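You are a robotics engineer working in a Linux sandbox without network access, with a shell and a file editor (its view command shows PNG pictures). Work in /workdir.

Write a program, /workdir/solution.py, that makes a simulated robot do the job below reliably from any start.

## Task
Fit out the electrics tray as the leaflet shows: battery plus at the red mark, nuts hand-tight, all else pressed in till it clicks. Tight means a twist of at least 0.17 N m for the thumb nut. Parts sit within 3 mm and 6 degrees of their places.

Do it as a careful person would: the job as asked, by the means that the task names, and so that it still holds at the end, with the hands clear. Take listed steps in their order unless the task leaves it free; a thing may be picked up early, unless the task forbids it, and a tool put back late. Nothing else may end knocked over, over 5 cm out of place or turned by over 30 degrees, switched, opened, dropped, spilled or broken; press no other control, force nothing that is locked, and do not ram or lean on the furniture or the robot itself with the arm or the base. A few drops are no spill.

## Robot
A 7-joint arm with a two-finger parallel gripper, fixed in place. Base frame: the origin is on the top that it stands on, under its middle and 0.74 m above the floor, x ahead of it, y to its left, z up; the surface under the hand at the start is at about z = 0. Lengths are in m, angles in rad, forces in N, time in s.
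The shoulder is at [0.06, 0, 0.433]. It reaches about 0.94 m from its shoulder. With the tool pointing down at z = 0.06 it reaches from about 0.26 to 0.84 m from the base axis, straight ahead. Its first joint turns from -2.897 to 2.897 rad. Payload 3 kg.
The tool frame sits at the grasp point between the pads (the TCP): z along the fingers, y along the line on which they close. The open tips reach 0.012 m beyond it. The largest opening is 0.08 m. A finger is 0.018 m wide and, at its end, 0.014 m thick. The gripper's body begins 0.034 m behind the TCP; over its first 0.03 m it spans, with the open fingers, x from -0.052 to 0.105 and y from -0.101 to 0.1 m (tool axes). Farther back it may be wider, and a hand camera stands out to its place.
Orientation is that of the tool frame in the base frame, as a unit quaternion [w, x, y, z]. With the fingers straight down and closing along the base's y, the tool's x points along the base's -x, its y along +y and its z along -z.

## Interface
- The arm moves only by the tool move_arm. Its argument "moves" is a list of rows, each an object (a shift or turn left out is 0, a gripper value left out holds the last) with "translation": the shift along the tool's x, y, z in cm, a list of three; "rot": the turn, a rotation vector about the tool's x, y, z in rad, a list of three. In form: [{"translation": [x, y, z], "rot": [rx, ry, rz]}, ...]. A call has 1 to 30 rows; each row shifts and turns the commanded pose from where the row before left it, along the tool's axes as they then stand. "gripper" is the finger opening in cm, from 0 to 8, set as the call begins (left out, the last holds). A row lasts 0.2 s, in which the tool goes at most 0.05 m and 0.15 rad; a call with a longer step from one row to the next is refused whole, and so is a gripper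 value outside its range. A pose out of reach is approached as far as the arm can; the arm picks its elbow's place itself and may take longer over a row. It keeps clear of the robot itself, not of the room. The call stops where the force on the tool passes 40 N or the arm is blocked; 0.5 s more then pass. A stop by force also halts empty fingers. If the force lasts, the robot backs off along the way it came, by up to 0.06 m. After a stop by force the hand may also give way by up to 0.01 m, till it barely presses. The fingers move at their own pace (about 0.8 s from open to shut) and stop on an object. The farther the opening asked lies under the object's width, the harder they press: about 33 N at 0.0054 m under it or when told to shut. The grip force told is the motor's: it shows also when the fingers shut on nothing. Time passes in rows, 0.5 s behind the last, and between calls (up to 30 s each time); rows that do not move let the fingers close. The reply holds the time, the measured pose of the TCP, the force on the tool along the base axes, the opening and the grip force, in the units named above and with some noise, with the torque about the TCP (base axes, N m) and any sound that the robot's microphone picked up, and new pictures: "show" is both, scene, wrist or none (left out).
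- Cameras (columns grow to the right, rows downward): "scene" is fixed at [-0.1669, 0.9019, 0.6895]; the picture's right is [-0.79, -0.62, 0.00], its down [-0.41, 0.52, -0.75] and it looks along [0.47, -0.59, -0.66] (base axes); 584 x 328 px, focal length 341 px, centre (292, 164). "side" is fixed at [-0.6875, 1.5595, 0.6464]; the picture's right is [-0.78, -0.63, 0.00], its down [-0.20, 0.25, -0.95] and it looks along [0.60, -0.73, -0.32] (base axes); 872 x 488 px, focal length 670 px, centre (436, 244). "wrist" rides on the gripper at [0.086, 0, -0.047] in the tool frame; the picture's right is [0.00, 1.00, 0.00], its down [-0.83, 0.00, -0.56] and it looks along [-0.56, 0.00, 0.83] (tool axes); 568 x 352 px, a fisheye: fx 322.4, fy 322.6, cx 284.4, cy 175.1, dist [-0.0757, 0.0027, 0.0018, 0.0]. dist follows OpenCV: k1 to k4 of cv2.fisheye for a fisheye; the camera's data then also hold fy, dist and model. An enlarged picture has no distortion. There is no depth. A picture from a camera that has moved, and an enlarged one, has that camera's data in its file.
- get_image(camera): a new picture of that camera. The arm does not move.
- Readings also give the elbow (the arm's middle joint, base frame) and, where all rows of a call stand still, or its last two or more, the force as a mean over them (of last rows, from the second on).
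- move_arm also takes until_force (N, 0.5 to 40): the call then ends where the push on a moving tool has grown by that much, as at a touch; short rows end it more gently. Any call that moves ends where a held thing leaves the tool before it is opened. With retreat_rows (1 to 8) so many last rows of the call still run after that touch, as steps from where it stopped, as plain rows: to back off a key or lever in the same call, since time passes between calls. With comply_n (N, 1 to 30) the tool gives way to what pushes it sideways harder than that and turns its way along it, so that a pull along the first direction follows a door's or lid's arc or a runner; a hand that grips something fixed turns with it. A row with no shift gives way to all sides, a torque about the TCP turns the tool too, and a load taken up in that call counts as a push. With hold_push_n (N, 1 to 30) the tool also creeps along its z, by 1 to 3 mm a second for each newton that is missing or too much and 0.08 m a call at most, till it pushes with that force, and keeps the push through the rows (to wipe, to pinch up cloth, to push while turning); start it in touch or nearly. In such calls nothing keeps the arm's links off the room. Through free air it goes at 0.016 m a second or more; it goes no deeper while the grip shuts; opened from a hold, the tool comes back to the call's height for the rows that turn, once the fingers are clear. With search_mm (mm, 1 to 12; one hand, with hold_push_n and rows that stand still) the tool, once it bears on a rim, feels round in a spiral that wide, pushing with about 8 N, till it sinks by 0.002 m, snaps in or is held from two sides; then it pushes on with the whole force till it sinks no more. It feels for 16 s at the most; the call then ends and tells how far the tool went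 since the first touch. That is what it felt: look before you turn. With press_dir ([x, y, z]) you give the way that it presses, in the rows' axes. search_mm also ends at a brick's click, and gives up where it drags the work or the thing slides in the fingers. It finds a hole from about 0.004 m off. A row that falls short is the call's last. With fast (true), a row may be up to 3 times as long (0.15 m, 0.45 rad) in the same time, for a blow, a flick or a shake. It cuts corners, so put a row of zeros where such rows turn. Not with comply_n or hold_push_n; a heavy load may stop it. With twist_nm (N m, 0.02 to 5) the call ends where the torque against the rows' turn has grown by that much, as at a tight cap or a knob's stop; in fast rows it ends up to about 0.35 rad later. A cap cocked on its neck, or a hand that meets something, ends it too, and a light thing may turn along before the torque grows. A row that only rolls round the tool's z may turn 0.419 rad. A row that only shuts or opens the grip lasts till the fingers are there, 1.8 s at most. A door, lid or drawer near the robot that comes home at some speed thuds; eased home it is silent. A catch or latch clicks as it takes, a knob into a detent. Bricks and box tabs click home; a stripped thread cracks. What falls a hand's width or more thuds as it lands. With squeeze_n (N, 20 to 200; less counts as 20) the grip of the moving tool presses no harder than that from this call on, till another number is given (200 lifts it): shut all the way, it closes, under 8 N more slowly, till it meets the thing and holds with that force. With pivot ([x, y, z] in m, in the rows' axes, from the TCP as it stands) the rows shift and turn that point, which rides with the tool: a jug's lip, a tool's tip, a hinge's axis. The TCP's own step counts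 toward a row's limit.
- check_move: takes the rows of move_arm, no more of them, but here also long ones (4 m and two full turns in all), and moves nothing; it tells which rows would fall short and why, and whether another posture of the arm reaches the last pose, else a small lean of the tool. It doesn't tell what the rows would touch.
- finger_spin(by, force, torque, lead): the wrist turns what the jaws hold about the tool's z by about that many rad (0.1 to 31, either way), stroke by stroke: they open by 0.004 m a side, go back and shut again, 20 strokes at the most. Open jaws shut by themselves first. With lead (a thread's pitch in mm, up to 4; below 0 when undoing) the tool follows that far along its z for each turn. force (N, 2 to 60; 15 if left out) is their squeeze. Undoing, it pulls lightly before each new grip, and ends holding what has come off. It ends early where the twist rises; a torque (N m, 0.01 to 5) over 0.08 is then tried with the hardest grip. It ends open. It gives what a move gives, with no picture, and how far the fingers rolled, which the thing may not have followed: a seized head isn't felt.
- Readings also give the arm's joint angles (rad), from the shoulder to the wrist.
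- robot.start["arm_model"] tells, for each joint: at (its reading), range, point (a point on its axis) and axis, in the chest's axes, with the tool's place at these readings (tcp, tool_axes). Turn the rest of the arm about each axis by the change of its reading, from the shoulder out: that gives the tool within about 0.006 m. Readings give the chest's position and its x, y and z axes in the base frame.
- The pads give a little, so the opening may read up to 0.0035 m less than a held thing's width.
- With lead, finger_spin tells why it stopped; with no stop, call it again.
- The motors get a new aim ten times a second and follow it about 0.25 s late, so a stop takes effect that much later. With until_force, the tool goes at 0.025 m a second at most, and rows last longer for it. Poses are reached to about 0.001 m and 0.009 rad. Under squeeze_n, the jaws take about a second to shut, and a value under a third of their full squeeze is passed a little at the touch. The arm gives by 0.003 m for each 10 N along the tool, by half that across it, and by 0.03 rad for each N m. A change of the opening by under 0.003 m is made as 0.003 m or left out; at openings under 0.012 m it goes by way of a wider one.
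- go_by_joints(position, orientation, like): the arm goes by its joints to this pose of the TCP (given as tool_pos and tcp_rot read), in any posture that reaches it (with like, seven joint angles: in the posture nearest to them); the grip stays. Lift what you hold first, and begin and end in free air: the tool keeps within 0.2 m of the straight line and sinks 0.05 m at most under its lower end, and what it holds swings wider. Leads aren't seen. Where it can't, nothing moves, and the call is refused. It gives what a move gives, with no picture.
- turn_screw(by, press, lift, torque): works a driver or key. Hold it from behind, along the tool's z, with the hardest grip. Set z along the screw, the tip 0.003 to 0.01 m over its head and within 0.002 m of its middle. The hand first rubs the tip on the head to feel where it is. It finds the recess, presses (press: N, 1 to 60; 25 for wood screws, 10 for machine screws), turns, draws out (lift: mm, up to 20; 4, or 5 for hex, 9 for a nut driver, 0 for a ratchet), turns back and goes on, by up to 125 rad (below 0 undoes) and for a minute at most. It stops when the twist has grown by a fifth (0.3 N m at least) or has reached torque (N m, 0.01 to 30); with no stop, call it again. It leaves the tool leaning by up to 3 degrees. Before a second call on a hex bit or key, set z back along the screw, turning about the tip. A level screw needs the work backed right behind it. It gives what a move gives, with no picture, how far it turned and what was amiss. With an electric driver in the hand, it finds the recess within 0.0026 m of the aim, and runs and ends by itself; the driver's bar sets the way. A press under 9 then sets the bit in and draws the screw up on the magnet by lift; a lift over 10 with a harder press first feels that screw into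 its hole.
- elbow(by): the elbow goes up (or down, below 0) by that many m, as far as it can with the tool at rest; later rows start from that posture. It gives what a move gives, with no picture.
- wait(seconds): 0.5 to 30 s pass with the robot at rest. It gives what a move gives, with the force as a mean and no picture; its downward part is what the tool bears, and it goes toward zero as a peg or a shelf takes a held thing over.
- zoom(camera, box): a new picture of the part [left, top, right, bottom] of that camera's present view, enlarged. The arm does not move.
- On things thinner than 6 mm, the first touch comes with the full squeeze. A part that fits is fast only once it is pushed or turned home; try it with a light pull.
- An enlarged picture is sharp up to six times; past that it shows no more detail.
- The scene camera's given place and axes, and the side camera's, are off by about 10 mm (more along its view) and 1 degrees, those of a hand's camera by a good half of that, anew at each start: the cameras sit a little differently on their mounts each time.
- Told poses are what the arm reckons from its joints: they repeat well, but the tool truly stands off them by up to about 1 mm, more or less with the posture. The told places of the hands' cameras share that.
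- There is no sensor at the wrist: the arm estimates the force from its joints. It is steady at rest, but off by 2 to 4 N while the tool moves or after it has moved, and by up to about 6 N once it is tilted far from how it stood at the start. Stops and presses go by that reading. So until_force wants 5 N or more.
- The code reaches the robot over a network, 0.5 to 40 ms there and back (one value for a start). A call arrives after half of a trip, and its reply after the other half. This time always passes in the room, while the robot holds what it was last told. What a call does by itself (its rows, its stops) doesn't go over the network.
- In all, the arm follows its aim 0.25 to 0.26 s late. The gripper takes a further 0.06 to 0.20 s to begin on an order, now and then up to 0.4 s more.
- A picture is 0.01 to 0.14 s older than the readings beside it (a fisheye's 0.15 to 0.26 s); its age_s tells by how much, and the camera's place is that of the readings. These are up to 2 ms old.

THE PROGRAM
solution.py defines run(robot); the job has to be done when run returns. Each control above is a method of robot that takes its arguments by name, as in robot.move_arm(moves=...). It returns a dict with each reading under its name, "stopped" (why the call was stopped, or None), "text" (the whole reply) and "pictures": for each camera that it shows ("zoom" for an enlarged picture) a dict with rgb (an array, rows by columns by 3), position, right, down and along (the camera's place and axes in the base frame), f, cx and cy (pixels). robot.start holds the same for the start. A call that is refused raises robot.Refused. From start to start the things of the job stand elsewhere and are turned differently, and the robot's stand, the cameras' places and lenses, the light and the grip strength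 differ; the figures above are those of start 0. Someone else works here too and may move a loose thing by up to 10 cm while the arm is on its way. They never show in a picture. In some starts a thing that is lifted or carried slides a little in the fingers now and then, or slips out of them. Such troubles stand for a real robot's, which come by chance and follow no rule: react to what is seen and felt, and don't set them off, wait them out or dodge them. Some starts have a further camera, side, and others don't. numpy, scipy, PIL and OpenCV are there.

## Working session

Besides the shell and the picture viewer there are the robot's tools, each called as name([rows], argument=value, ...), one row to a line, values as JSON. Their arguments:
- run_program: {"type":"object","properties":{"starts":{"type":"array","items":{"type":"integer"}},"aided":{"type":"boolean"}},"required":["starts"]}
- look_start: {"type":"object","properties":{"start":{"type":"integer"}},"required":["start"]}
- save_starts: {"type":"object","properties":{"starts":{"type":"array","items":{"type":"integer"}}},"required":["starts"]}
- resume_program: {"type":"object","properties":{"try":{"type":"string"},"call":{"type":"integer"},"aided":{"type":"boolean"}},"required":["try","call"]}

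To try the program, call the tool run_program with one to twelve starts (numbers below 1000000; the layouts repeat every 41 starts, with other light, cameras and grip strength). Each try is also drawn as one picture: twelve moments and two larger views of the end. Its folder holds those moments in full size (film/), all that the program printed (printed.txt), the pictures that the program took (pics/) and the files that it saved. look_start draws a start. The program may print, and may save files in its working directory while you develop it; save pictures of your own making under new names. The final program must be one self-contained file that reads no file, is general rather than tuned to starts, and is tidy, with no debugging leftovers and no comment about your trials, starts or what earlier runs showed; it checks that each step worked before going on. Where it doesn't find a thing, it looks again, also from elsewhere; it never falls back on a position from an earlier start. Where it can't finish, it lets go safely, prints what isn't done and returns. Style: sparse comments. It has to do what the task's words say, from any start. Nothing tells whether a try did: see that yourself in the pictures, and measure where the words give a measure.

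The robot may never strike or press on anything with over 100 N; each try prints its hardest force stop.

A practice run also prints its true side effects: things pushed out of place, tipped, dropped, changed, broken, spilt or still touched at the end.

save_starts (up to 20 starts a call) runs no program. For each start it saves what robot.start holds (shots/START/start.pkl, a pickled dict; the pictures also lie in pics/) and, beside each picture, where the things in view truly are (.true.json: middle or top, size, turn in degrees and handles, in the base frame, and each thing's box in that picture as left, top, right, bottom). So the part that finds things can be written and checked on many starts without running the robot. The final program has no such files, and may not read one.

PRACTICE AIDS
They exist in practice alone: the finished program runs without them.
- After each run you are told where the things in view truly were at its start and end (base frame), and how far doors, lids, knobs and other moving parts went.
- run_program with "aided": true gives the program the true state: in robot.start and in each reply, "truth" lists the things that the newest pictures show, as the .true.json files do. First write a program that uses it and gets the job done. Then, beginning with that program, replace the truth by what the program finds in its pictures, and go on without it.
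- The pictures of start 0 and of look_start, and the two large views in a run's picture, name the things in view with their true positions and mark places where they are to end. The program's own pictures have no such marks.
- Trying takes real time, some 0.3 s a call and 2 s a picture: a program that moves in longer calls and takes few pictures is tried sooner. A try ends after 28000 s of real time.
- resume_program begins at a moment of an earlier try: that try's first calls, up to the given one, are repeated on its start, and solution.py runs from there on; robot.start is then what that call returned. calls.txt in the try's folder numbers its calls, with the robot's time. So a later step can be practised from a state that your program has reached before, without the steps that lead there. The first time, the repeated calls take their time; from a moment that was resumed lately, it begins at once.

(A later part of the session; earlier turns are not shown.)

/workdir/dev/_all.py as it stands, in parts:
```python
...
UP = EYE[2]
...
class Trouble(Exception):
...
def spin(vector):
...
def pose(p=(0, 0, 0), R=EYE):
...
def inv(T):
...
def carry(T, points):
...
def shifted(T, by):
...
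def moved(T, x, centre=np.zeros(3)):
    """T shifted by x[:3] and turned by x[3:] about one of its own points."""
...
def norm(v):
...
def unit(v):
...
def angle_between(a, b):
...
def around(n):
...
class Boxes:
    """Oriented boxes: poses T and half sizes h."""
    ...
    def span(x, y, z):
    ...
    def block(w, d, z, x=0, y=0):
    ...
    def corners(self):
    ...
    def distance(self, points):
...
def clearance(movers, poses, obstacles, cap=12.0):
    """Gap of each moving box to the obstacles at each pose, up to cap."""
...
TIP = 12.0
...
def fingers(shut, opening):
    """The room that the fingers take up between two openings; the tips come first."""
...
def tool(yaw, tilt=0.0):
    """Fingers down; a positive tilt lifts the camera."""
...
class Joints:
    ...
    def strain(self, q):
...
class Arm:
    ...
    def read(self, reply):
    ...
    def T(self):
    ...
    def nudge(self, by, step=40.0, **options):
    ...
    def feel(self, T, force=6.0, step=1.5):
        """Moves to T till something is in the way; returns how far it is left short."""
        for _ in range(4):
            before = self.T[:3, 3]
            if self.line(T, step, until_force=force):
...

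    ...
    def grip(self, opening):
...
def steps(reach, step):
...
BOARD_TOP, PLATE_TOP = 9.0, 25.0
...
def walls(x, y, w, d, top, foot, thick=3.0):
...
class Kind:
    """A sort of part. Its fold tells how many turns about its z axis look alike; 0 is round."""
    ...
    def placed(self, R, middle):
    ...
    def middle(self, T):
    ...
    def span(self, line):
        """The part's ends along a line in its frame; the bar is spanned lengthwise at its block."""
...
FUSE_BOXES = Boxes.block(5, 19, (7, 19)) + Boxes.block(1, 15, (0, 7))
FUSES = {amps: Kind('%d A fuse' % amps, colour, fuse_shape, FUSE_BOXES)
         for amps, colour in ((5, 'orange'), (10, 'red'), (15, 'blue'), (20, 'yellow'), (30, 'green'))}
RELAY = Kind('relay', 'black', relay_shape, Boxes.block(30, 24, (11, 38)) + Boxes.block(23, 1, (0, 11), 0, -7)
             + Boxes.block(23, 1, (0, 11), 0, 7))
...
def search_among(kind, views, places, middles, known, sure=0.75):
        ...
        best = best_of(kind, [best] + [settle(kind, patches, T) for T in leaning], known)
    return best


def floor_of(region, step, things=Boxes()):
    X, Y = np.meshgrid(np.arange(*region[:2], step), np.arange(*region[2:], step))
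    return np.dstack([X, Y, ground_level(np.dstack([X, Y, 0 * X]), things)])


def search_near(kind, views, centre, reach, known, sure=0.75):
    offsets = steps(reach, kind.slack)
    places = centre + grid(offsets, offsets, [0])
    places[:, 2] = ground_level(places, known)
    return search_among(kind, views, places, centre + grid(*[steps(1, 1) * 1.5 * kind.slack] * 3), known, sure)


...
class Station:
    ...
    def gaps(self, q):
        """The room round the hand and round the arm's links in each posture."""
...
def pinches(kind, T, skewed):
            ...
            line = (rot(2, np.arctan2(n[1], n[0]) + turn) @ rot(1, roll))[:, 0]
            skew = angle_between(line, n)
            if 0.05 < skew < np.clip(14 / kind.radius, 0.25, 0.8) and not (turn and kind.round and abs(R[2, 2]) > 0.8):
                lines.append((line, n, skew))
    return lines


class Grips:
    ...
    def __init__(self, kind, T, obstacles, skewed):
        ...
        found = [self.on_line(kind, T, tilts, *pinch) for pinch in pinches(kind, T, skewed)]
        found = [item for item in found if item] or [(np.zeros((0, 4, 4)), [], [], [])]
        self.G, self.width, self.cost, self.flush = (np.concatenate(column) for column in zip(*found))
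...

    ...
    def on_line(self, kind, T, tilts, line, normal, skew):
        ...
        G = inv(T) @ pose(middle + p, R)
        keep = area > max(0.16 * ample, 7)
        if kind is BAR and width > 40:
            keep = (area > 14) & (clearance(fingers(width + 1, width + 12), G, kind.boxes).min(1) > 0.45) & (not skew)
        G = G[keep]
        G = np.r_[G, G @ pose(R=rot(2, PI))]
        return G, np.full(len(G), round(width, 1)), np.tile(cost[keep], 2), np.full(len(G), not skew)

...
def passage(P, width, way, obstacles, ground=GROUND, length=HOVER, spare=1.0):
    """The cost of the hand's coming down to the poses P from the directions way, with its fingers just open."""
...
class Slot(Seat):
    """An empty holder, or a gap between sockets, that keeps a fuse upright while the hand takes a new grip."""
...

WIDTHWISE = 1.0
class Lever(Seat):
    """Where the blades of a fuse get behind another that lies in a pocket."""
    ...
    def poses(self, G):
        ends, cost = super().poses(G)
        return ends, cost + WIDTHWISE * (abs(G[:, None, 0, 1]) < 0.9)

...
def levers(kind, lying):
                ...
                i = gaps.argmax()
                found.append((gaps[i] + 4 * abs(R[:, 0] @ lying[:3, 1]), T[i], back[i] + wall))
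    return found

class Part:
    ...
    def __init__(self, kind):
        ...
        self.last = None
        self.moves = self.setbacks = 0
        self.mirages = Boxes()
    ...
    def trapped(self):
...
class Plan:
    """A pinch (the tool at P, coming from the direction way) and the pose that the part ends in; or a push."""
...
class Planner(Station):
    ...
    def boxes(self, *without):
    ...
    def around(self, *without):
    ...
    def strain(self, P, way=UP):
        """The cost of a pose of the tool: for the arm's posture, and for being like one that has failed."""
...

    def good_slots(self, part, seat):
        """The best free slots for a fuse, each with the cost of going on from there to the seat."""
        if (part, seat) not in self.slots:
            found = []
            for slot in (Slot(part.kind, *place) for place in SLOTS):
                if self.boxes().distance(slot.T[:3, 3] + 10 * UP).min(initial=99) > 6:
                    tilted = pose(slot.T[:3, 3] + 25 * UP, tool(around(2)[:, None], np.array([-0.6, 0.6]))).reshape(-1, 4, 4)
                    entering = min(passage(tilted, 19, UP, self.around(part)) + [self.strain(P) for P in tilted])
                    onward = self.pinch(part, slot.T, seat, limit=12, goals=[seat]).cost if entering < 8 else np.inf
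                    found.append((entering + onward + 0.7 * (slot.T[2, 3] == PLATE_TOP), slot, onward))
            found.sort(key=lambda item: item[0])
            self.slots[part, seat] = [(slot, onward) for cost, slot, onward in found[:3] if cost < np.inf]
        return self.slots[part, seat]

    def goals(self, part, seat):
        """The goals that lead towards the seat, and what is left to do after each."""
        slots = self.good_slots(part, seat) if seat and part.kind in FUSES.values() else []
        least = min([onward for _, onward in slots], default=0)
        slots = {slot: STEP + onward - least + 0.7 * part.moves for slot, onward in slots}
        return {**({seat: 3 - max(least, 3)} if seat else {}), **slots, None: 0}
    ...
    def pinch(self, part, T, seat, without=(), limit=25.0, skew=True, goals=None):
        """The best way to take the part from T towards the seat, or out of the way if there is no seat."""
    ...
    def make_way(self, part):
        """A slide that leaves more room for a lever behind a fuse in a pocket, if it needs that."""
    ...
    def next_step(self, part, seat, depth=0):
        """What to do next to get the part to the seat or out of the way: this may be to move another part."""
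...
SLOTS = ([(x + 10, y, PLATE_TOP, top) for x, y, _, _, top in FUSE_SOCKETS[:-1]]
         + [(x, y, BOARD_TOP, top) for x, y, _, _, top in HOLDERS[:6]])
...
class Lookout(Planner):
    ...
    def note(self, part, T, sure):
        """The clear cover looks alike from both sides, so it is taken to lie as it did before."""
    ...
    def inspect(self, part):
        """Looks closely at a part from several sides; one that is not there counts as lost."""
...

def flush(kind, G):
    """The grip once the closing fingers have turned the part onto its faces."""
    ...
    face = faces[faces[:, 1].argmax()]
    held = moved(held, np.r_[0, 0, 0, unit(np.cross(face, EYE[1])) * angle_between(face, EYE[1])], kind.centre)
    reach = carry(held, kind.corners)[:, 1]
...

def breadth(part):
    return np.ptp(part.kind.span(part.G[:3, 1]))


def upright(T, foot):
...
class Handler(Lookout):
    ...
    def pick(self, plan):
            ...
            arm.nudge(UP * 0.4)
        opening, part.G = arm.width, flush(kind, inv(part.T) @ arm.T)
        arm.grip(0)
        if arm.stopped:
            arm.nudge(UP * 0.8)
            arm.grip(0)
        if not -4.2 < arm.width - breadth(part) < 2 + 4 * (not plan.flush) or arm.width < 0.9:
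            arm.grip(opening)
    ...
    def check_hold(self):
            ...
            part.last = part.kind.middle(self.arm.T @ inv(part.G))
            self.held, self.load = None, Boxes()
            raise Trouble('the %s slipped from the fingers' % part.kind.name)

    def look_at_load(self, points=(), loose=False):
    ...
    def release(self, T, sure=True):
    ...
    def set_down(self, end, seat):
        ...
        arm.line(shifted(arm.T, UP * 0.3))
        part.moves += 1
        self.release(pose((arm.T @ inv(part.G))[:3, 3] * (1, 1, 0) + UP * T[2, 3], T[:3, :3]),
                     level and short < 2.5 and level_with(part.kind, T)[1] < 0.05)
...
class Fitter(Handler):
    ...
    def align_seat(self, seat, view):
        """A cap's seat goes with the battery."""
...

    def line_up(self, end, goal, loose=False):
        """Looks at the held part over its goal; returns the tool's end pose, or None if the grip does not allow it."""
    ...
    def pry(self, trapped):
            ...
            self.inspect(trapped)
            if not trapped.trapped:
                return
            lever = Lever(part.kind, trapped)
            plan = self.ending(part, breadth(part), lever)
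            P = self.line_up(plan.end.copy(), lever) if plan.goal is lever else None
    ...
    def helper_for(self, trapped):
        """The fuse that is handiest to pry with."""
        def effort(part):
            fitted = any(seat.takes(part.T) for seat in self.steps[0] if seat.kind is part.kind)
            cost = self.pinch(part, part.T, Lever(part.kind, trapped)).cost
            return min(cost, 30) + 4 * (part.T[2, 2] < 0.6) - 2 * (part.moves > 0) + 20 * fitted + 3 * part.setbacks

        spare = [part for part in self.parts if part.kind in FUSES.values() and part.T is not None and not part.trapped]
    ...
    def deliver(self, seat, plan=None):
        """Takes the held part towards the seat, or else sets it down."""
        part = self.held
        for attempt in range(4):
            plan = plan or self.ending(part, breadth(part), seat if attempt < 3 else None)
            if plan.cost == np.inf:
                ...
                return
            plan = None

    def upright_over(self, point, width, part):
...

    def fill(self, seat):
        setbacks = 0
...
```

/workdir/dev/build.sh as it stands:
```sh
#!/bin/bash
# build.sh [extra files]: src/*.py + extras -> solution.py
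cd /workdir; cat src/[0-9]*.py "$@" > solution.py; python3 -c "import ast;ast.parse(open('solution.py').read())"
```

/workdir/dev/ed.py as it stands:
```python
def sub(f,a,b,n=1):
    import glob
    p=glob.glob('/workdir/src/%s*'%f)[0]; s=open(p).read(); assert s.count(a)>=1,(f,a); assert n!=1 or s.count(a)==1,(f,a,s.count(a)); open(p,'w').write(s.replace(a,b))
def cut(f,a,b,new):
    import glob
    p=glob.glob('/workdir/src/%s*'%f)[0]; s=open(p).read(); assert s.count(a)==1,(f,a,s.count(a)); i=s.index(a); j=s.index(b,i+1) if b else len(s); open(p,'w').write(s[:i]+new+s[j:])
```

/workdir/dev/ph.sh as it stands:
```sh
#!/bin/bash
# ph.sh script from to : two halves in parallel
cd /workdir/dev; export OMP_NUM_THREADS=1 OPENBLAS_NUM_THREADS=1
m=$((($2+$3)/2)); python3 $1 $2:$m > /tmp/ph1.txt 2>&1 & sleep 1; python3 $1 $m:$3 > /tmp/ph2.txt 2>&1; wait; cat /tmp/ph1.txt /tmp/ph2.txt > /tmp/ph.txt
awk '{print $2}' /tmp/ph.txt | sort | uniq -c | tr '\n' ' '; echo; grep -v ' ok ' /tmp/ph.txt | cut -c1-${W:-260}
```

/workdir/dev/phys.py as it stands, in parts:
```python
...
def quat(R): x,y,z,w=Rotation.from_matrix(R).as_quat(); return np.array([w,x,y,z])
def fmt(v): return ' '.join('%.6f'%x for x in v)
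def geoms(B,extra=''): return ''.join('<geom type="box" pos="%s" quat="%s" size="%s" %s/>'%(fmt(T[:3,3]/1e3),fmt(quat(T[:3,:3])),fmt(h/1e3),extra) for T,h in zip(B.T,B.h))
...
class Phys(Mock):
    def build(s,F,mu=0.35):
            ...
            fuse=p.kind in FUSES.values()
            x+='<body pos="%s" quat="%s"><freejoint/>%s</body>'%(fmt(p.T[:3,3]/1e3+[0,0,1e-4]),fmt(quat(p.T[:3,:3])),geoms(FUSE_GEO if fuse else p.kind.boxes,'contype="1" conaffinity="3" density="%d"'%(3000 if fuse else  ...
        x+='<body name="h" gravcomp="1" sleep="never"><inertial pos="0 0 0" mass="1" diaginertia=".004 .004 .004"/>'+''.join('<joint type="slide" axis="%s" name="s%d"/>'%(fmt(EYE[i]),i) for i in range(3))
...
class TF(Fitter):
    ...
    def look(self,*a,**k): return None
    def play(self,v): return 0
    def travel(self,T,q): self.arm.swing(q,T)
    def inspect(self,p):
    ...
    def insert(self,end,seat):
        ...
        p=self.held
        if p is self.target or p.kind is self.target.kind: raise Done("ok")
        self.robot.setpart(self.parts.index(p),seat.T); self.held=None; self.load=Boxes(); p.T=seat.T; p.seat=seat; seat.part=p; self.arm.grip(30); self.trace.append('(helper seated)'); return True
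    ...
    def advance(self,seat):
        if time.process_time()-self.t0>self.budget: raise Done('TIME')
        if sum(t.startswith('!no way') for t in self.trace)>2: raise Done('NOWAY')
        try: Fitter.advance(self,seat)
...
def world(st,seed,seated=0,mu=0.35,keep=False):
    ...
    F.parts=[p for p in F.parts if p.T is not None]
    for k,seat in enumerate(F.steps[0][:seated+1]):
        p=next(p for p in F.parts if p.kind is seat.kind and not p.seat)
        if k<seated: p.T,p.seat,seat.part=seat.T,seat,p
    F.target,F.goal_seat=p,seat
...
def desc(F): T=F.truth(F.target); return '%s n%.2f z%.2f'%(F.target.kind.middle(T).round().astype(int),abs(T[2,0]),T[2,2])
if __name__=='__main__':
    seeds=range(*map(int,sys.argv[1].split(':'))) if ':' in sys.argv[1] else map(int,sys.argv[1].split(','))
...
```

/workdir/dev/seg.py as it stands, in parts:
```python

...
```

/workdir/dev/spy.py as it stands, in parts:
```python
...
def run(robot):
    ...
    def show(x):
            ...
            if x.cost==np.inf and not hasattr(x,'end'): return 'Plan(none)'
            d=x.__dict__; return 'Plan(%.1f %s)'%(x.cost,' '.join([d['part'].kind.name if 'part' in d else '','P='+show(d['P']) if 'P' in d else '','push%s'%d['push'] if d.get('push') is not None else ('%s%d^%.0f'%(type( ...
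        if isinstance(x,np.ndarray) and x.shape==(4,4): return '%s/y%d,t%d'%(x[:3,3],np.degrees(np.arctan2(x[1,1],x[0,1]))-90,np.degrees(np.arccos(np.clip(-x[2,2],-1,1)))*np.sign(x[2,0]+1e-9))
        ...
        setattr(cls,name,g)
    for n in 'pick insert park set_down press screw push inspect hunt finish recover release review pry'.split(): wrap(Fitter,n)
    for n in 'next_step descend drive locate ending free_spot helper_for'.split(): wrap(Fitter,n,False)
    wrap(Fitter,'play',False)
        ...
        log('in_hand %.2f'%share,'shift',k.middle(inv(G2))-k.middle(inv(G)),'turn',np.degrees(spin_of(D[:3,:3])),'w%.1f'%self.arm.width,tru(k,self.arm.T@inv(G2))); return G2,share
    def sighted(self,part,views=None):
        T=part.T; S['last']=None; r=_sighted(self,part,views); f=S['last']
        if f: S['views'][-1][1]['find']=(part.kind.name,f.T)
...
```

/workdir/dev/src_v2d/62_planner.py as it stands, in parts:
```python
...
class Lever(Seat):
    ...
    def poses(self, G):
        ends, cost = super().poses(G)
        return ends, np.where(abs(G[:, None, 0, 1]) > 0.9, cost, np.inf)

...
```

```bash
cd /workdir/dev; export OMP_NUM_THREADS=1 OPENBLAS_NUM_THREADS=1; cat > e.py <<'E'
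from ed import *
sub('62_','return ends, cost + WIDTHWISE * (abs(G[:, None, 0, 1]) < 0.9)','return ends, np.where(abs(G[:, None, 0, 1]) > 0.9, cost, np.inf)')
sub('62_','WIDTHWISE = 1.0\n','')
sub('80_','''            cost = self.pinch(part, part.T, Lever(part.kind, trapped)).cost
            return min(cost, 30) + 4 * (part.T[2, 2] < 0.6) - 2 * (part.moves > 0) + 20 * fitted + 3 * part.setbacks
''','''            cost = self.pinch(part, part.T, None, goals=[Lever(part.kind, trapped)]).cost
            if cost == np.inf:
                cost = 8 + min(self.pinch(part, part.T, None, skew=False).cost, 30) + 4 * (part.T[2, 2] < 0.6)
            return cost - 4 * (part.moves > 0) + 20 * fitted + 3 * part.setbacks
''')
cut('62_','    def good_slots(','    def goals(','''    def good_slots(self, part, seat):
        """The best free slots for a fuse, each with the cost of going on from there to the seat."""
        if (part, seat) not in self.slots:
            found, tilts = [], np.tile(steps(0.6, 0.6), 2)
            for slot in (Slot(part.kind, *place) for place in SLOTS):
                if self.boxes().distance(slot.T[:3, 3] + 10 * UP).min(initial=99) > 6:
                    P = pose(slot.T[:3, 3] + 25 * UP, tool(around(2).repeat(3), tilts))
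                    entering = min(passage(P, 19, UP, self.around(part)) + [self.strain(T) for T in P] + 4 * (tilts == 0))
                    onward = self.pinch(part, slot.T, seat, limit=12, goals=[seat]).cost if entering < 9 else np.inf
                    loose = slot.T[2, 3] == PLATE_TOP
                    onward += 6 * (loose and isinstance(seat, Lever))
                    found.append((entering + onward + 0.7 * loose, slot, onward))
            found.sort(key=lambda item: item[0])
            self.slots[part, seat] = [(slot, onward) for cost, slot, onward in found[:3] if cost < np.inf]
        return self.slots[part, seat]

''')
sub('80_','''            if not trapped.trapped:
                return
            lever = Lever(part.kind, trapped)
''','''            if not trapped.trapped or (attempt and self.make_way(trapped)):
                return
            lever = Lever(part.kind, trapped)
''')
sub('80_','''        for _ in range(4):
            self.inspect(trapped)''','''        for attempt in range(4):
            self.inspect(trapped)''')
E
python3 e.py; time BUDGET=50 W=330 ./ph.sh pock.py 4 44; grep -c pry /tmp/ph.txt
```

```text
      2 NOWAY       7 TIME      31 ok 
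14 TIME [ 93 -40  27] n1.00 z0.00 50s picks 12 F8 drag+0o[-2  2]+0:6 [5 A ]+0w19>floor:6 [5 A ]+0w19>floor:7 [5 A ]+0w19>floor:9 [5 A ]+0w19>floor:10 [5 A ]+0w19>floor:12 [5 A ]+0w19>floor:13 [5 A ]+0w19>floor:15 [5 A ]+0w19>floor:16 [5 A ]+0w19>floor:18 [5 A ]+0w19>floor:19 [5 A ]+0w19>floor:21 [5 A ]+0w19>floor:22 -> [ 92 -38 
23 TIME [-100    5   27] n1.00 z0.00 50s picks 12 F24 drag+0o[0 2]+16:6 [5 A ]+0w19>floor:7 [5 A ]+45w19>Slot:4 [5 A ]+55w19>floor:14 [5 A ]-20w19>Slot:6 [5 A ]+55w19>floor:18 [5 A ]-20w19>Slot:8 [5 A ]+60w19>floor:21 [5 A ]+45w19>Slot:8 [5 A ]+55w19>floor:23 [5 A ]-20w19>Slot:10 [15 A]-15w5>Leve:10 !fingers met something beside
24 NOWAY [93 59 31] n0.69 z-0.73 28s picks 7 F11 [10 A]+0w19>floor:6 [10 A]-35w19>Slot:5 [5 A ]+15w19>floor:6 [5 A ]+0w19>floor:7 [5 A ]+0w19>floor:9 [10 A]+5w19>Slot:10 [10 A]+0w5>Leve:3 pry (helper seated) !no way !no way !no way -> [93 55 31] n0.38 z-0.92
25 TIME [184  46  18] n0.78 z0.37 53s picks 14 F25 drag+0[0 0]-32:8 drag+0o[4 0]+48:6 [10 A]+15w19>floor:6 [10 A]+0w19>floor:7 [10 A]+0w19>floor:9 [10 A]+0w19>floor:10 [10 A]+0w19>floor:12 [20 A]+20w19>floor:8 (replan) [20 A]+20w19>floor:8 [20 A]+0w19>floor:7 [20 A]+0w19>floor:9 [20 A]+0w19>floor:10 [20 A]+0w19>floor:12 [5 A ]+0
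27 TIME [ 96 -39  31] n0.80 z-0.60 52s picks 9 F25 [5 A ]+0w5>Leve:2 pry !5 A fuse slipped [5 A ]+5w19>floor:6 [5 A ]+45w19>Slot:3 [5 A ]+15w19>Slot:6 [5 A ]+0w5>Leve:2 pry !5 A fuse slipped [5 A ]+0w19>floor:12 [5 A ]+55w19>Slot:5 [5 A ]+25w19>Slot:8 [5 A ]+0w5>Leve:2 pry -> [ 97 -40  30] n0.83 z-0.56
34 NOWAY [251  53  15] n0.00 z-1.00 36s picks 0 F0 !no way !no way !no way -> [251  53  15] n0.00 z-1.00
36 TIME [-106    5   27] n1.00 z0.00 57s picks 10 F14 drag+0o[2 2]-16:6 drag+0[0 2]+0:5 [10 A]+0w19>floor:6 [10 A]-35w19>Slot:5 [5 A ]+15w19>floor:6 [5 A ]+0w19>floor:7 [5 A ]+0w19>floor:9 [5 A ]+0w19>floor:10 [10 A]+2w19>Slot:10 [10 A]-15w5>Leve:3 pry (helper seated) [bar]-8w48>floor:28 [blac]+0w16>floor:28 -> [-105   14   34] 
37 TIME [ 94 -42  31] n0.00 z-1.00 52s picks 10 F25 drag+0[0 9]+0:28 [5 A ]+0w19>floor:6 [5 A ]+40w19>Slot:4 [5 A ]+15w19>Slot:7 [5 A ]+0w5>Leve:2 pry (helper seated) [5 A ]+0w5>Leve:2 pry (helper seated) [5 A ]+0w5>Leve:2 pry (helper seated) [5 A ]+0w5>Leve:2 pry !5 A fuse slipped -> [ 97 -40  30] n0.83 z-0.56
40 TIME [184  56  15] n0.66 z-0.76 53s picks 1 F15 [5 A ]+0w5>Leve:2 pry (helper seated) !no way !no way !no way -> [185  46  15] n0.00 z-1.00
20
real	8m45.713s
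user	14m17.558s
sys	0m7.623s
```

```bash
cd /workdir/dev; export OMP_NUM_THREADS=1 OPENBLAS_NUM_THREADS=1; cat > e.py <<'E'
from ed import *
sub('62_','onward += 6 * (loose and isinstance(seat, Lever))','onward += 2.5 * (loose and isinstance(seat, Lever)) * (1 + 3 * part.parks)')
sub('62_','''            self.slots[part, seat] = [(slot, onward) for cost, slot, onward in found[:3] if cost < np.inf]
''','''            found = [(slot, onward) for cost, slot, onward in found if cost < np.inf]
            self.slots[part, seat] = found[:3] + [item for item in found[3:] if item[0].entry != found[0][0].entry][:1]
''')
sub('62_','STEP + onward - least + 0.7 * part.moves','STEP + onward - least + part.parks')
sub('62_','self.moves = self.setbacks = 0','self.moves = self.parks = self.setbacks = 0')
sub('80_','''        part.moves += 1
        self.release(upright(end, slot''','''        part.moves, part.parks = part.moves + 1, part.parks + 1
        self.release(upright(end, slot''')
sub('80_','''            self.held, self.load = None, Boxes()
            raise Trouble('the %s slipped''','''            self.held, self.load, part.moves, part.parks = None, Boxes(), 0, 0
            raise Trouble('the %s slipped''')
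sub('45_',"RELAY = Kind(","BLADES = Kind('blades', 'grey', fuse_shape, Boxes.block(4.6, 14.7, (0, 7)))\nRELAY = Kind(")
sub('60_','''        found = [item for item in found if item] or''','''        if skewed and kind in FUSES.values() and T[2, 2] < -0.5 and abs(T[2, 1]) < 0.4:
            found.append(self.on_line(BLADES, T, steps(0.7, 0.175), T[:3, 1], T[:3, 1], 0.06))
        found = [item for item in found if item] or''')
sub('60_','''        G = G[keep]
''','''        if kind is BLADES:
            keep &= clearance(fingers(width, width + 12), G, FUSE_BOXES)[:, 0] > -0.2
            keep &= carry(inv(G), FUSE_BOXES.corners()[:8])[..., 2].min(1) > TIP - 0.5
        G = G[keep]
''')
sub('60_','''            keep &= clearance(fingers(width, width + 12), G, FUSE_BOXES)[:, 0] > -0.2
''','')
sub('80_','''def breadth(part):
    return np.ptp(part.kind.span(part.G[:3, 1]))
''','''def breadth(part):
    by_blades = part.kind in FUSES.values() and carry(inv(part.G), part.kind.corners[:8])[:, 2].min() > TIP - 1.2
    return np.ptp((BLADES if by_blades and abs(part.G[1, 1]) > 0.9 else part.kind).span(part.G[:3, 1]))
''')
E
python3 e.py; BUDGET=50 python3 pock.py 23,24,25,27,34 | cut -c1-400 & sleep 1;  BUDGET=50 python3 pock.py 36,37,40,16 | cut -c1-400; wait
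```

```text
36 TIME [-106    5   27] n1.00 z0.00 59s picks 8 F9 drag+0o[2 2]-16:6 drag+0[0 2]+0:5 [10 A]+0w19>floor:6 [10 A]-35w19>Slot:5 [5 A ]+15w19>floor:6 [5 A ]-20w19>Slot:7 [5 A ]+15w19>Slot:6 [5 A ]-15w5>Leve:-14 pry (helper seated) [bar]-8w48>floor:29 [blac]+0w16>floor:28 -> [-105   14   34] n0.00 z0.00
37 ok [ 94 -42  31] n0.00 z-1.00 4s picks 3 F7 ~+0w15>floor:10 -20w19>Slot:4 -30w19>Seat:2 
40 ok [184  56  15] n0.66 z-0.76 4s picks 3 F6 ~+0w15>floor:12 +45w19>Slot:3 +30w19>Seat:1 
16 ok [322  54  11] n1.00 z0.00 22s picks 6 F10 [10 A]+0w19>floor:6 [10 A]+45w19>Slot:4 [10 A]+15w19>Slot:5 [10 A]+0w5>Leve:2 pry (helper seated) +0w5>floor:11 +50w5>Seat:5 
23 TIME [-100    5   27] n1.00 z0.00 52s picks 11 F24 drag+0o[0 2]+16:6 [5 A ]+0w19>floor:7 [5 A ]+45w19>Slot:3 [5 A ]+55w19>floor:14 [5 A ]-20w19>Slot:5 [5 A ]+55w19>floor:18 [5 A ]-20w19>Slot:6 [5 A ]+60w19>floor:21 [5 A ]+45w19>Slot:7 [5 A ]+55w19>floor:23 [5 A ]-20w19>Slot:8 [15 A]-15w5>Leve:10 !fingers met something beside [20 A]+15w5>Leve:11 (replan) -> [-100    6   27] n1.00 z0.00
24 ok [93 59 31] n0.69 z-0.73 21s picks 9 F11 [10 A]+0w19>floor:6 [10 A]-35w19>Slot:5 [5 A ]+15w19>floor:6 [5 A ]+45w19>Slot:5 [10 A]+5w19>Slot:10 [10 A]+0w5>Leve:3 pry (helper seated) ~+10w15>floor:11 -20w19>Slot:6 -25w19>Seat:2 
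25 TIME [184  46  18] n0.78 z0.37 50s picks 13 F25 drag+0[0 0]-32:8 drag+0o[4 0]+48:6 [10 A]+15w19>floor:6 [10 A]+0w19>floor:7 [10 A]+0w19>floor:9 [10 A]+0w19>floor:10 [10 A]+0w19>floor:12 [20 A]+20w19>floor:8 (replan) [20 A]+20w19>floor:8 [20 A]+0w19>floor:7 [20 A]+0w19>floor:9 [20 A]+0w19>floor:10 [20 A]+0w19>floor:12 [5 A ]+0w19>floor:8 [5 A ]+0w19>floor:7 -> [189  48  11] n1.00 z0.00
27 ok [ 96 -39  31] n0.80 z-0.60 15s picks 4 F25 ~+0w15>floor:12 (replan) ~+1w15>floor:11 (replan) [5 A ]+0w5>Leve:2 pry !5 A fuse slipped ~+10w15>floor:13 !10 A fuse slipped +35w19>Slot:4 -25w19>Seat:2 
34 ok [251  53  15] n0.00 z-1.00 5s picks 3 F7 ~+0w15>floor:10 -20w19>Slot:5 +20w19>Seat:2 
```

```bash
cd /workdir/dev; export OMP_NUM_THREADS=1 OPENBLAS_NUM_THREADS=1; cat > e.py <<'E'
from ed import *
sub('60_','keep = area > max(0.16 * ample, 7)','keep = area > max((0.16 if skew else 0.08) * ample, 7)')
sub('62_','''                found.append((gaps[i] + 4 * abs(R[:, 0] @ lying[:3, 1]), T[i], back[i] + wall))
''','''                hand = T[i] @ pose(26 * UP, tool(around(2) + PI / 2))
                blocked = clearance(HAND, hand, FITTINGS).min(1).max() < 2
                found.append((gaps[i] + 4 * abs(R[:, 0] @ lying[:3, 1]) - 3 * blocked, T[i], back[i] + wall))
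''')
E
python3 e.py; python3 - <<'E'
s=open('phys.py').read()
s=s.replace("for k,seat in enumerate(F.steps[0][:seated+1]):","for k,seat in enumerate(sum(F.steps,[])[:seated+1]):")
s=s.replace("        if k<seated: p.T,p.seat,seat.part=seat.T,seat,p","        if k<seated: p.T,p.seat,seat.part=(shifted(seat.T,-6*UP) if seat.kind is NUT else seat.T),seat,p")
s=s.replace("""            x+='<body pos="%s" quat="%s"><freejoint/>%s</body>'%(fmt(p.T[:3,3]/1e3+[0,0,1e-4]),fmt(quat(p.T[:3,:3])),geoms(FUSE_GEO if fuse else p.kind.boxes,'contype="1" conaffinity="3" density="%d"'%(3000 if fuse else 900)))""",
"""            fixed=p.seat and not fuse or (p.seat and F.target.kind not in FUSES.values())
            body=geoms(FUSE_GEO if fuse else p.kind.boxes,'contype="1" conaffinity="3" density="%d"'%(3000 if fuse else 900))
            if p.kind.round: body=''.join('<geom type="cylinder" pos="0 0 %f" size="%f %f" contype="1" conaffinity="3" density="%d" condim="6" friction="%f 0.001 0.00005"/>'%(T[2,3]/1e3,h[0]/1e3,h[2]/1e3,6000 if p.kind is NUT else 900,mu) for T,h in zip(p.kind.boxes.T[::4],p.kind.boxes.h[::4]))
            if fixed: x+=geoms(p.kind.boxes.at(p.T),'contype="1" conaffinity="3"'); body='<geom type="sphere" size=".001" contype="0" conaffinity="0"/>'
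            x+='<body pos="%s" quat="%s" gravcomp="%d"><freejoint/>%s</body>'%(fmt(p.T[:3,3]/1e3+[0,0,1e-4]),fmt(quat(p.T[:3,:3])),bool(fixed),body)""")
s=s.replace("    def line_up","    def line_up").replace("    def play(self,v): return 0","    def play(self,v): return 0\n    def align_seat(self,*a): pass")
open('phys.py','w').write(s)
E
cat > big.py <<'E'
from phys import *
def scen(seed):
    g=np.random.default_rng(seed); k=int(g.choice([6,7,8,9,10,11,12,13,14,15,14,15,16,17,16,17])); F=world(int(g.choice(LAYS)),seed,k); p=F.target; i=F.parts.index(p)
    u=g.choice([g.random(),1,g.random()]); a=p.kind.middle(p.T); b=F.goal_seat.T[:3,3]; xy=(a+(b-a)*u)[:2]+g.normal(size=2)*8
    for z in np.arange(40,300,5):
        T=p.kind.placed((p.T[:3,:3] if u<.5 and p.kind is not BATTERY else rot(2,g.normal()*.3))@spin(g.normal(size=3)*.1),np.r_[xy,z])
        if clearance(p.kind.boxes,T,F.around(p)+GROUND,30).min()>20: break
    F.robot.setpart(i,T,np.r_[g.normal(size=2)*0.1,0,g.normal(size=3)*2]); F.robot.step(3); F.note(p,F.noisy(p),False); return F
if __name__=='__main__':
    seeds=range(*map(int,sys.argv[1].split(':'))) if ':' in sys.argv[1] else map(int,sys.argv[1].split(','))
    for seed in seeds:
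        try: F=scen(seed)
        except StopIteration: continue
        d=desc(F); res=play_out(F); print(seed,res,F.target.kind.name,d,'%.0fs'%(time.process_time()-F.t0),'picks',F.picks,'F%.0f'%F.robot.peak,' '.join(F.trace[:12]),'' if res=='ok' else '-> '+desc(F),flush=True)
E
time BUDGET=40 W=330 ./ph.sh big.py 0 70
```

```text
     10 NOWAY      60 ok 
6 NOWAY bar [-73  25  44] n0.00 z0.86 1s picks 0 F4 push+28[36 -1]:13 !no way !no way !no way -> [-50  27  32] n0.00 z0.00
7 NOWAY black cap [-74  22  33] n0.00 z1.00 2s picks 0 F0 !no way !no way !no way -> [-74  22  33] n0.00 z1.00
9 NOWAY battery [-30 108  55] n0.53 z0.00 0s picks 0 F0 !no way !no way !no way -> [-30 108  55] n0.53 z0.00
13 NOWAY red cap [-63  26  33] n0.00 z-1.00 2s picks 0 F0 !no way !no way !no way -> [-63  26  33] n0.00 z-1.00
16 NOWAY thumb nut [-68 -12  37] n0.77 z0.00 22s picks 1 F47 drag+52[-67 -75]-64:18 ~+0w26>floor:13 !fingers met something beside +10w24>floor:13 (replan) +0w24>floor:22 (replan) ~+20w26>floor:14 (replan) drag+0[4 0]+32:27 !no way !no way -> [-70 -18  31] n0.00 z-1.00
18 NOWAY red cap [ 8 25 33] n0.00 z1.00 2s picks 0 F0 !no way !no way !no way -> [ 8 25 33] n0.00 z1.00
24 NOWAY battery [-216   55   37] n0.07 z0.12 4s picks 0 F29 drag+0[ 0 45]+0:28 drag+0[ 0 23]+0:24 drag+0[-33  -2]+0:25 !no way !no way !no way -> [-249   97   28] n0.00 z0.00
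36 NOWAY battery [-51 -38  75] n0.19 z-0.17 2s picks 0 F20 drag+0[  0 -52]+0:27 drag+0[ 0 -4]+0:27 drag+0[91 -2]+0:28 drag+0[  0 -28]+0:27 !no way !no way !no way -> [ -34 -147   24] n0.00 z-0.12
61 NOWAY battery [ 10 192  58] n0.24 z-0.79 0s picks 0 F0 !no way !no way !no way -> [ 10 192  58] n0.24 z-0.79
69 NOWAY fuse cover [-68 -27  49] n0.00 z0.69 1s picks 0 F0 !no way !no way !no way -> [-68 -27  49] n0.00 z0.69
real	1m33.102s
user	2m16.922s
sys	0m17.866s
```

```bash
cd /workdir/dev; export OMP_NUM_THREADS=1 OPENBLAS_NUM_THREADS=1; cat > e.py <<'E'
from ed import *
sub('60_','''            skew = angle_between(line, n)
            if 0.05 < skew < np.clip(14 / kind.radius, 0.25, 0.8) and not''','''            skew = angle_between(line, n)
            swing = norm(np.cross(kind.corners - kind.centre, unit(np.cross(line, n)) @ R)).max()
            if 0.05 < skew < np.clip(14 / swing, 0.25, 0.8) and not''')
cut('80_','def flush(kind, G):','    held = moved(held','''def flush(kind, G, width):
    """The grip once the closing fingers have turned the part onto a pair of faces about this far apart."""
    held = inv(G)
    R = held[:3, :3]
    faces = np.r_[R.T, -R.T]
    if kind.round:
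        faces = np.array([R[:, 2], -R[:, 2], unit(EYE[1] - R[:, 2] * R[1, 2])])
    face = min(faces, key=lambda n: angle_between(n, EYE[1]) + min(abs(np.ptp(kind.span(n @ R)) - width - 1.3) / 12, 0.5))
''')
sub('80_','''        opening, part.G = arm.width, flush(kind, inv(part.T) @ arm.T)
        arm.grip(0)
        if arm.stopped:
            arm.nudge(UP * 0.8)
            arm.grip(0)
''','''        opening, G = arm.width, inv(part.T) @ arm.T
        arm.grip(0)
        if arm.stopped:
            arm.nudge(UP * 0.8)
            arm.grip(0)
        part.G = flush(kind, G, arm.width)
''')
sub('62_','''        return best


SLOTS''','''        return best

    def clearing(self, part):
        """The last resort: to take away the nearest thing, even one that is plugged in."""
        gaps = {p: p.kind.boxes.at(p.T).distance(carry(part.T, part.kind.corners)).min() for p in self.parts
                if p is not part and p.T is not None and (not p.seat or p.seat.clicks)}
        for other in sorted(gaps, key=gaps.get):
            plan = self.pinch(other, other.T, None) if gaps[other] < 70 else Plan()
            if plan.cost < np.inf:
                return plan
        return Plan()


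SLOTS''')
cut('80_','        plan = None\n        if part.trapped','    def fill(','''        undone = [s for seats in itertools.takewhile(lambda seats: seat not in seats, self.steps) for s in seats if not s.part]
        if undone and part.moves:
            return self.fill(undone[0])
        self.act(*self.plan_for(part, None if undone else seat))

    def plan_for(self, part, seat):
        """The next step for a part, and the seat that whatever is picked up in it is bound for."""
        plan = None
        if part.trapped and self.pinch(part, part.T, seat).cost > 20:
            plan = self.make_way(part)
            if not plan:
                helper = self.helper_for(part)
                part, seat = helper, Lever(helper.kind, part)
        plan = plan or self.next_step(part, seat)
        if plan.cost == np.inf and part.setbacks > 1:
            plan = self.clearing(part)
        if plan.cost == np.inf:
            part.sure = False
            raise Trouble('there is no way to take hold of the ' + part.kind.name)
        return plan, seat if plan.part is part else None

    def act(self, plan, seat):
        if not plan.part.sure or (not hasattr(plan, 'G') and plan.part is not self.inspected):
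            self.inspect(plan.part)
        elif plan.path is not None:
            self.slide(plan)
        elif plan.push is not None:
            self.push(plan)
        elif self.pick(plan):
            if not plan.flush:
                self.look_at_load(loose=True)
            self.deliver(seat, plan if plan.flush else None)

''')
E
python3 e.py; python3 - <<'E'
s=open('phys.py').read()
s=s.replace("fixed=p.seat and not fuse or (p.seat and F.target.kind not in FUSES.values())","fixed=p.seat and (not p.seat.clicks or p.kind in (RED_CAP,BLACK_CAP) or fuse and F.target.kind not in FUSES.values())")
s=s.replace("            if p.kind.round: body","            if p.kind is COVER: body=geoms(walls(0,0,132,34,21,0,1)+Boxes.block(132,34,(21,23)),'contype=\"1\" conaffinity=\"3\" density=\"1200\"')\n            if p.kind.round: body")
s=s.replace("for t in self.trace)>2","for t in self.trace)>4").replace("if p is self.target or p.kind is self.target.kind:","if seat is self.goal_seat:")
open('phys.py','w').write(s)
E
BUDGET=50 python3 big.py 6,7,13,69 | cut -c1-500 & sleep 1;  BUDGET=50 python3 big.py 16,18 | cut -c1-500; wait
```

```text
6 ok bar [-72  20  64] n0.23 z0.97 1s picks 1 F0 +20w48>Seat:5 (replan) +20w48>Seat:6 (replan) +19w48>Seat:5 (replan) +20w48>Seat:4 (replan) +20w48>Seat:4 
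7 ok black cap [-74  22  33] n0.00 z1.00 42s picks 4 F44 !no way !no way [rela]+15w30>floor:4 drag+34[-59 -91]+0:23 drag+34[-67 -23]+0:22 drag-34[-67 -23]+0:21 drag-34[-67 -23]+0:18 drag+34[-67 -28]-16:18 drag+34[-67 -23]+48:19 drag-34[-59 -12]+16:11 +15w16>floor:7 [rela]+0w30>Seat:1 
13 TIME red cap [-63  26  33] n0.00 z-1.00 53s picks 5 F42 !no way !no way [rela]+8w30>floor:4 [rela]+15w30>floor:4 [fuse]+45w34>floor:7 [10 A]+50w19>floor:13 !10 A fuse slipped [5 A ]+50w19>floor:13 !5 A fuse slipped drag+52[-75 -83]+32:26 -> [-63  26  33] n0.00 z-1.00
69 ok fuse cover [-67 -31  44] n0.00 z0.82 0s picks 2 F20 ~+13w41>Seat:7 !fingers missed fuse cover ~+13w41>Seat:7 (replan) ~+13w40>Seat:7 (replan) ~+13w41>Seat:8 (replan) ~+13w40>Seat:7 
16 TIME thumb nut [-70 -19  38] n0.45 z-0.65 50s picks 37 F18 !no way !no way ~+6w25>floor:20 (replan) ~+6w26>floor:14 (replan) +0w24>floor:12 (replan) ~+13w27>floor:24 (replan) drag+0[0 0]+32:22 +10w24>floor:11 -> [-180  -60   21] n0.29 z0.00
18 TIME red cap [ 6 25 33] n0.00 z1.00 50s picks 26 F41 !no way !no way [flas]-15w28>floor:4 [rela]+8w30>floor:4 [fuse]+38w34>floor:7 drag+52[ 33 -83]-16:21 drag+17[ 39 -91]+0:11 +0w16>floor:4 [fuse]+0w34>floor:4 [fuse]+0w34>floor:4 [fuse]+0w34>floor:4 [fuse]+0w34>floor:4 -> [ -60 -200    8] n0.00 z1.00
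```

```bash
cd /workdir/dev; export OMP_NUM_THREADS=1 OPENBLAS_NUM_THREADS=1; cat > e.py <<'E'
from ed import *
sub('62_','''        gaps = {p: p.kind.boxes.at(p.T).distance(carry(part.T, part.kind.corners)).min() for p in self.parts
                if p is not part and p.T is not None and (not p.seat or p.seat.clicks)}
''','''        plugs = FUSES.values() if part.kind in FUSES.values() else (RELAY, FLASHER, REGULATOR, IGNITION)
        gaps = {p: p.kind.boxes.at(p.T).distance(carry(part.T, part.kind.corners)).min() for p in self.parts
                if p is not part and p.T is not None and (not p.seat or p.kind in plugs)}
''')
E
python3 e.py; sed -i 's/F.trace\[:12\]/F.trace[:int(os.environ.get("N",12))]/' big.py; N=40 BUDGET=30 python3 big.py 16 | cut -c1-1200; grep -h "nut\|cap" /tmp/ph.txt | grep " ok " | cut -c1-200
```

```text
16 ok thumb nut [-70 -19  38] n0.45 z-0.65 17s picks 3 F25 !no way !no way ~+6w25>floor:20 (replan) ~+6w26>floor:14 (replan) +0w24>floor:12 (replan) ~+6w25>floor:18 -38w24>floor:6 +0w24>Seat:0 
0 ok black cap [-193  -43   17] n0.00 z1.00 1s picks 1 F0 +0w16>Seat:1 
2 ok black cap [  0 -23  33] n0.78 z0.00 13s picks 5 F56 drag+17[-59 -67]-96:18 ~+0w20>floor:16 !fingers met something beside ~+6w20>floor:18 !fingers met something beside drag-34[ 33 -39]+32:18 -23w1
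3 ok red cap [-135   42   33] n0.00 z1.00 2s picks 2 F6 +30w16>floor:4 +0w16>Seat:1 
4 ok thumb nut [  8  71 123] n0.00 z1.00 1s picks 1 F0 +0w24>Seat:1 
5 ok thumb nut [-526  370   12] n1.00 z-0.00 6s picks 1 F1 !no way !no way [thum]+0w24>Seat:0 
8 ok thumb nut [ -1  70 123] n0.00 z1.00 1s picks 1 F0 +0w24>Seat:1 
10 ok red cap [-87 139  17] n0.00 z1.00 1s picks 1 F0 +0w16>Seat:2 
12 ok thumb nut [ -4 147  22] n0.69 z-0.63 3s picks 3 F9 +30w24>floor:8 -38w24>floor:5 +0w24>Seat:0 
15 ok red cap [-299   30   17] n0.99 z-0.00 2s picks 2 F10 +0w16>floor:9 !red cap slipped from +53w16>Seat:7 (replan) +53w16>Seat:7 
17 ok thumb nut [-122   34   34] n0.00 z1.00 2s picks 2 F6 ~+41w26>floor:9 +0w24>Seat:0 
19 ok thumb nut [-181    0   15] n0.00 z-1.00 7s picks 3 F14 +53w24>floor:12 -38w24>floor:6 +0w24>Seat:0 
20 ok red cap [-255  -21   17] n0.00 z1.00 0s picks 1 F0 +0w16>Seat:1 
22 ok red cap [-300  -68   17] n0.00 z1.00 1s picks 1 F0 +0w16>Seat:1 
25 ok thumb nut [-304  138   21] n0.64 z0.00 2s picks 2 F6 -40w24>floor:7 +0w24>Seat:0 
26 ok black cap [ 12  51 118] n0.06 z1.00 2s picks 2 F7 +9w16>floor:5 +0w16>Seat:1 
28 ok thumb nut [ -692  -254 -2906] n0.93 z-0.06 1s picks 1 F1 [thum]+0w24>Seat:0 
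29 ok red cap [-209   49   17] n0.39 z0.00 4s picks 3 F9 ~-20w18>floor:11 +60w16>floor:5 +0w16>Seat:1 
31 ok thumb nut [-205   14   18] n0.00 z1.00 1s picks 1 F1 +0w24>Seat:0 
32 ok red cap [-238  -41   17] n0.00 z1.00 1s picks 1 F0 +0w16>Seat:1 
33 ok red cap [-246  -10   17] n0.00 z1.00 0s picks 1 F0 +0w16>Seat:1 
39 ok black cap [-171   32   17] n0.00 z1.00 1s picks 1 F0 +0w16>Seat:1 
40 ok thumb nut [-180   36   18] n0.00 z1.00 1s picks 1 F1 +0w24>Seat:0 
41 ok thumb nut [-163   67   18] n0.00 z1.00 2s picks 2 F24 -15w24>floor:4 +0w24>Seat:0 
43 ok thumb nut [-229   -9   18] n0.00 z1.00 1s picks 1 F1 +0w24>Seat:0 
44 ok thumb nut [-193   -1   18] n0.00 z1.00 1s picks 1 F1 +0w24>Seat:0 
45 ok red cap [-173    1   17] n0.00 z1.00 0s picks 1 F0 +0w16>Seat:1 
46 ok thumb nut [-224   -9   18] n0.00 z1.00 1s picks 1 F1 +0w24>Seat:0 
50 ok red cap [-88  -3  71] n0.00 z1.00 1s picks 1 F0 +0w16>Seat:1 
52 ok black cap [-99   4  71] n0.00 z1.00 0s picks 1 F0 +0w16>Seat:1 
53 ok red cap [-80  62 121] n0.00 z1.00 2s picks 2 F7 -8w16>floor:4 +0w16>Seat:1 
55 ok black cap [-153   21   17] n0.55 z-0.00 2s picks 2 F7 ~-20w18>floor:11 +53w16>Seat:7 
58 ok thumb nut [-29 138  15] n0.00 z-1.00 26s picks 4 F8 ~+6w26>floor:17 -38w24>floor:10 +53w24>floor:6 +0w24>Seat:0 
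59 ok red cap [-369 -111    8] n0.99 z0.00 2s picks 2 F7 -8w16>floor:8 +53w16>Seat:7 
64 ok thumb nut [-159   48   18] n0.00 z1.00 2s picks 2 F6 -23w24>floor:4 +0w24>Seat:0 
66 ok black cap [-219 -100   17] n0.00 z1.00 1s picks 1 F0 +0w16>Seat:1 
67 ok red cap [-86  62 122] n0.00 z1.00 2s picks 2 F8 +0w16>floor:4 +0w16>Seat:1 
```

```bash
cd /workdir/dev; python3 - <<'E'
s=open('spy.py').read()
s=s.replace("'pick insert park set_down press screw push inspect","'pick insert park set_down press screw push slide inspect")
s=s.replace("free_spot helper_for'","free_spot helper_for make_way clearing'")
s=s.replace("def sighted(self,part,views=None):","def sighted(self,part,views=None,lifts=(0,)):").replace("r=_sighted(self,part,views)","r=_sighted(self,part,views,lifts)")
s=s.replace("'push%s'%d['push'] if d.get('push') is not None else","'push%s'%d['push'] if d.get('push') is not None else 'drag->'+show(d['path'][-1]) if d.get('path') is not None else")
open('spy.py','w').write(s)
E
cat seg.py | head -3; ./build.sh dev/seg.py dev/spy.py; cd ..; python3 -m pyflakes solution.py 2>/dev/null | head
```

```text
LIMIT=4200
SEGS=[3]
```

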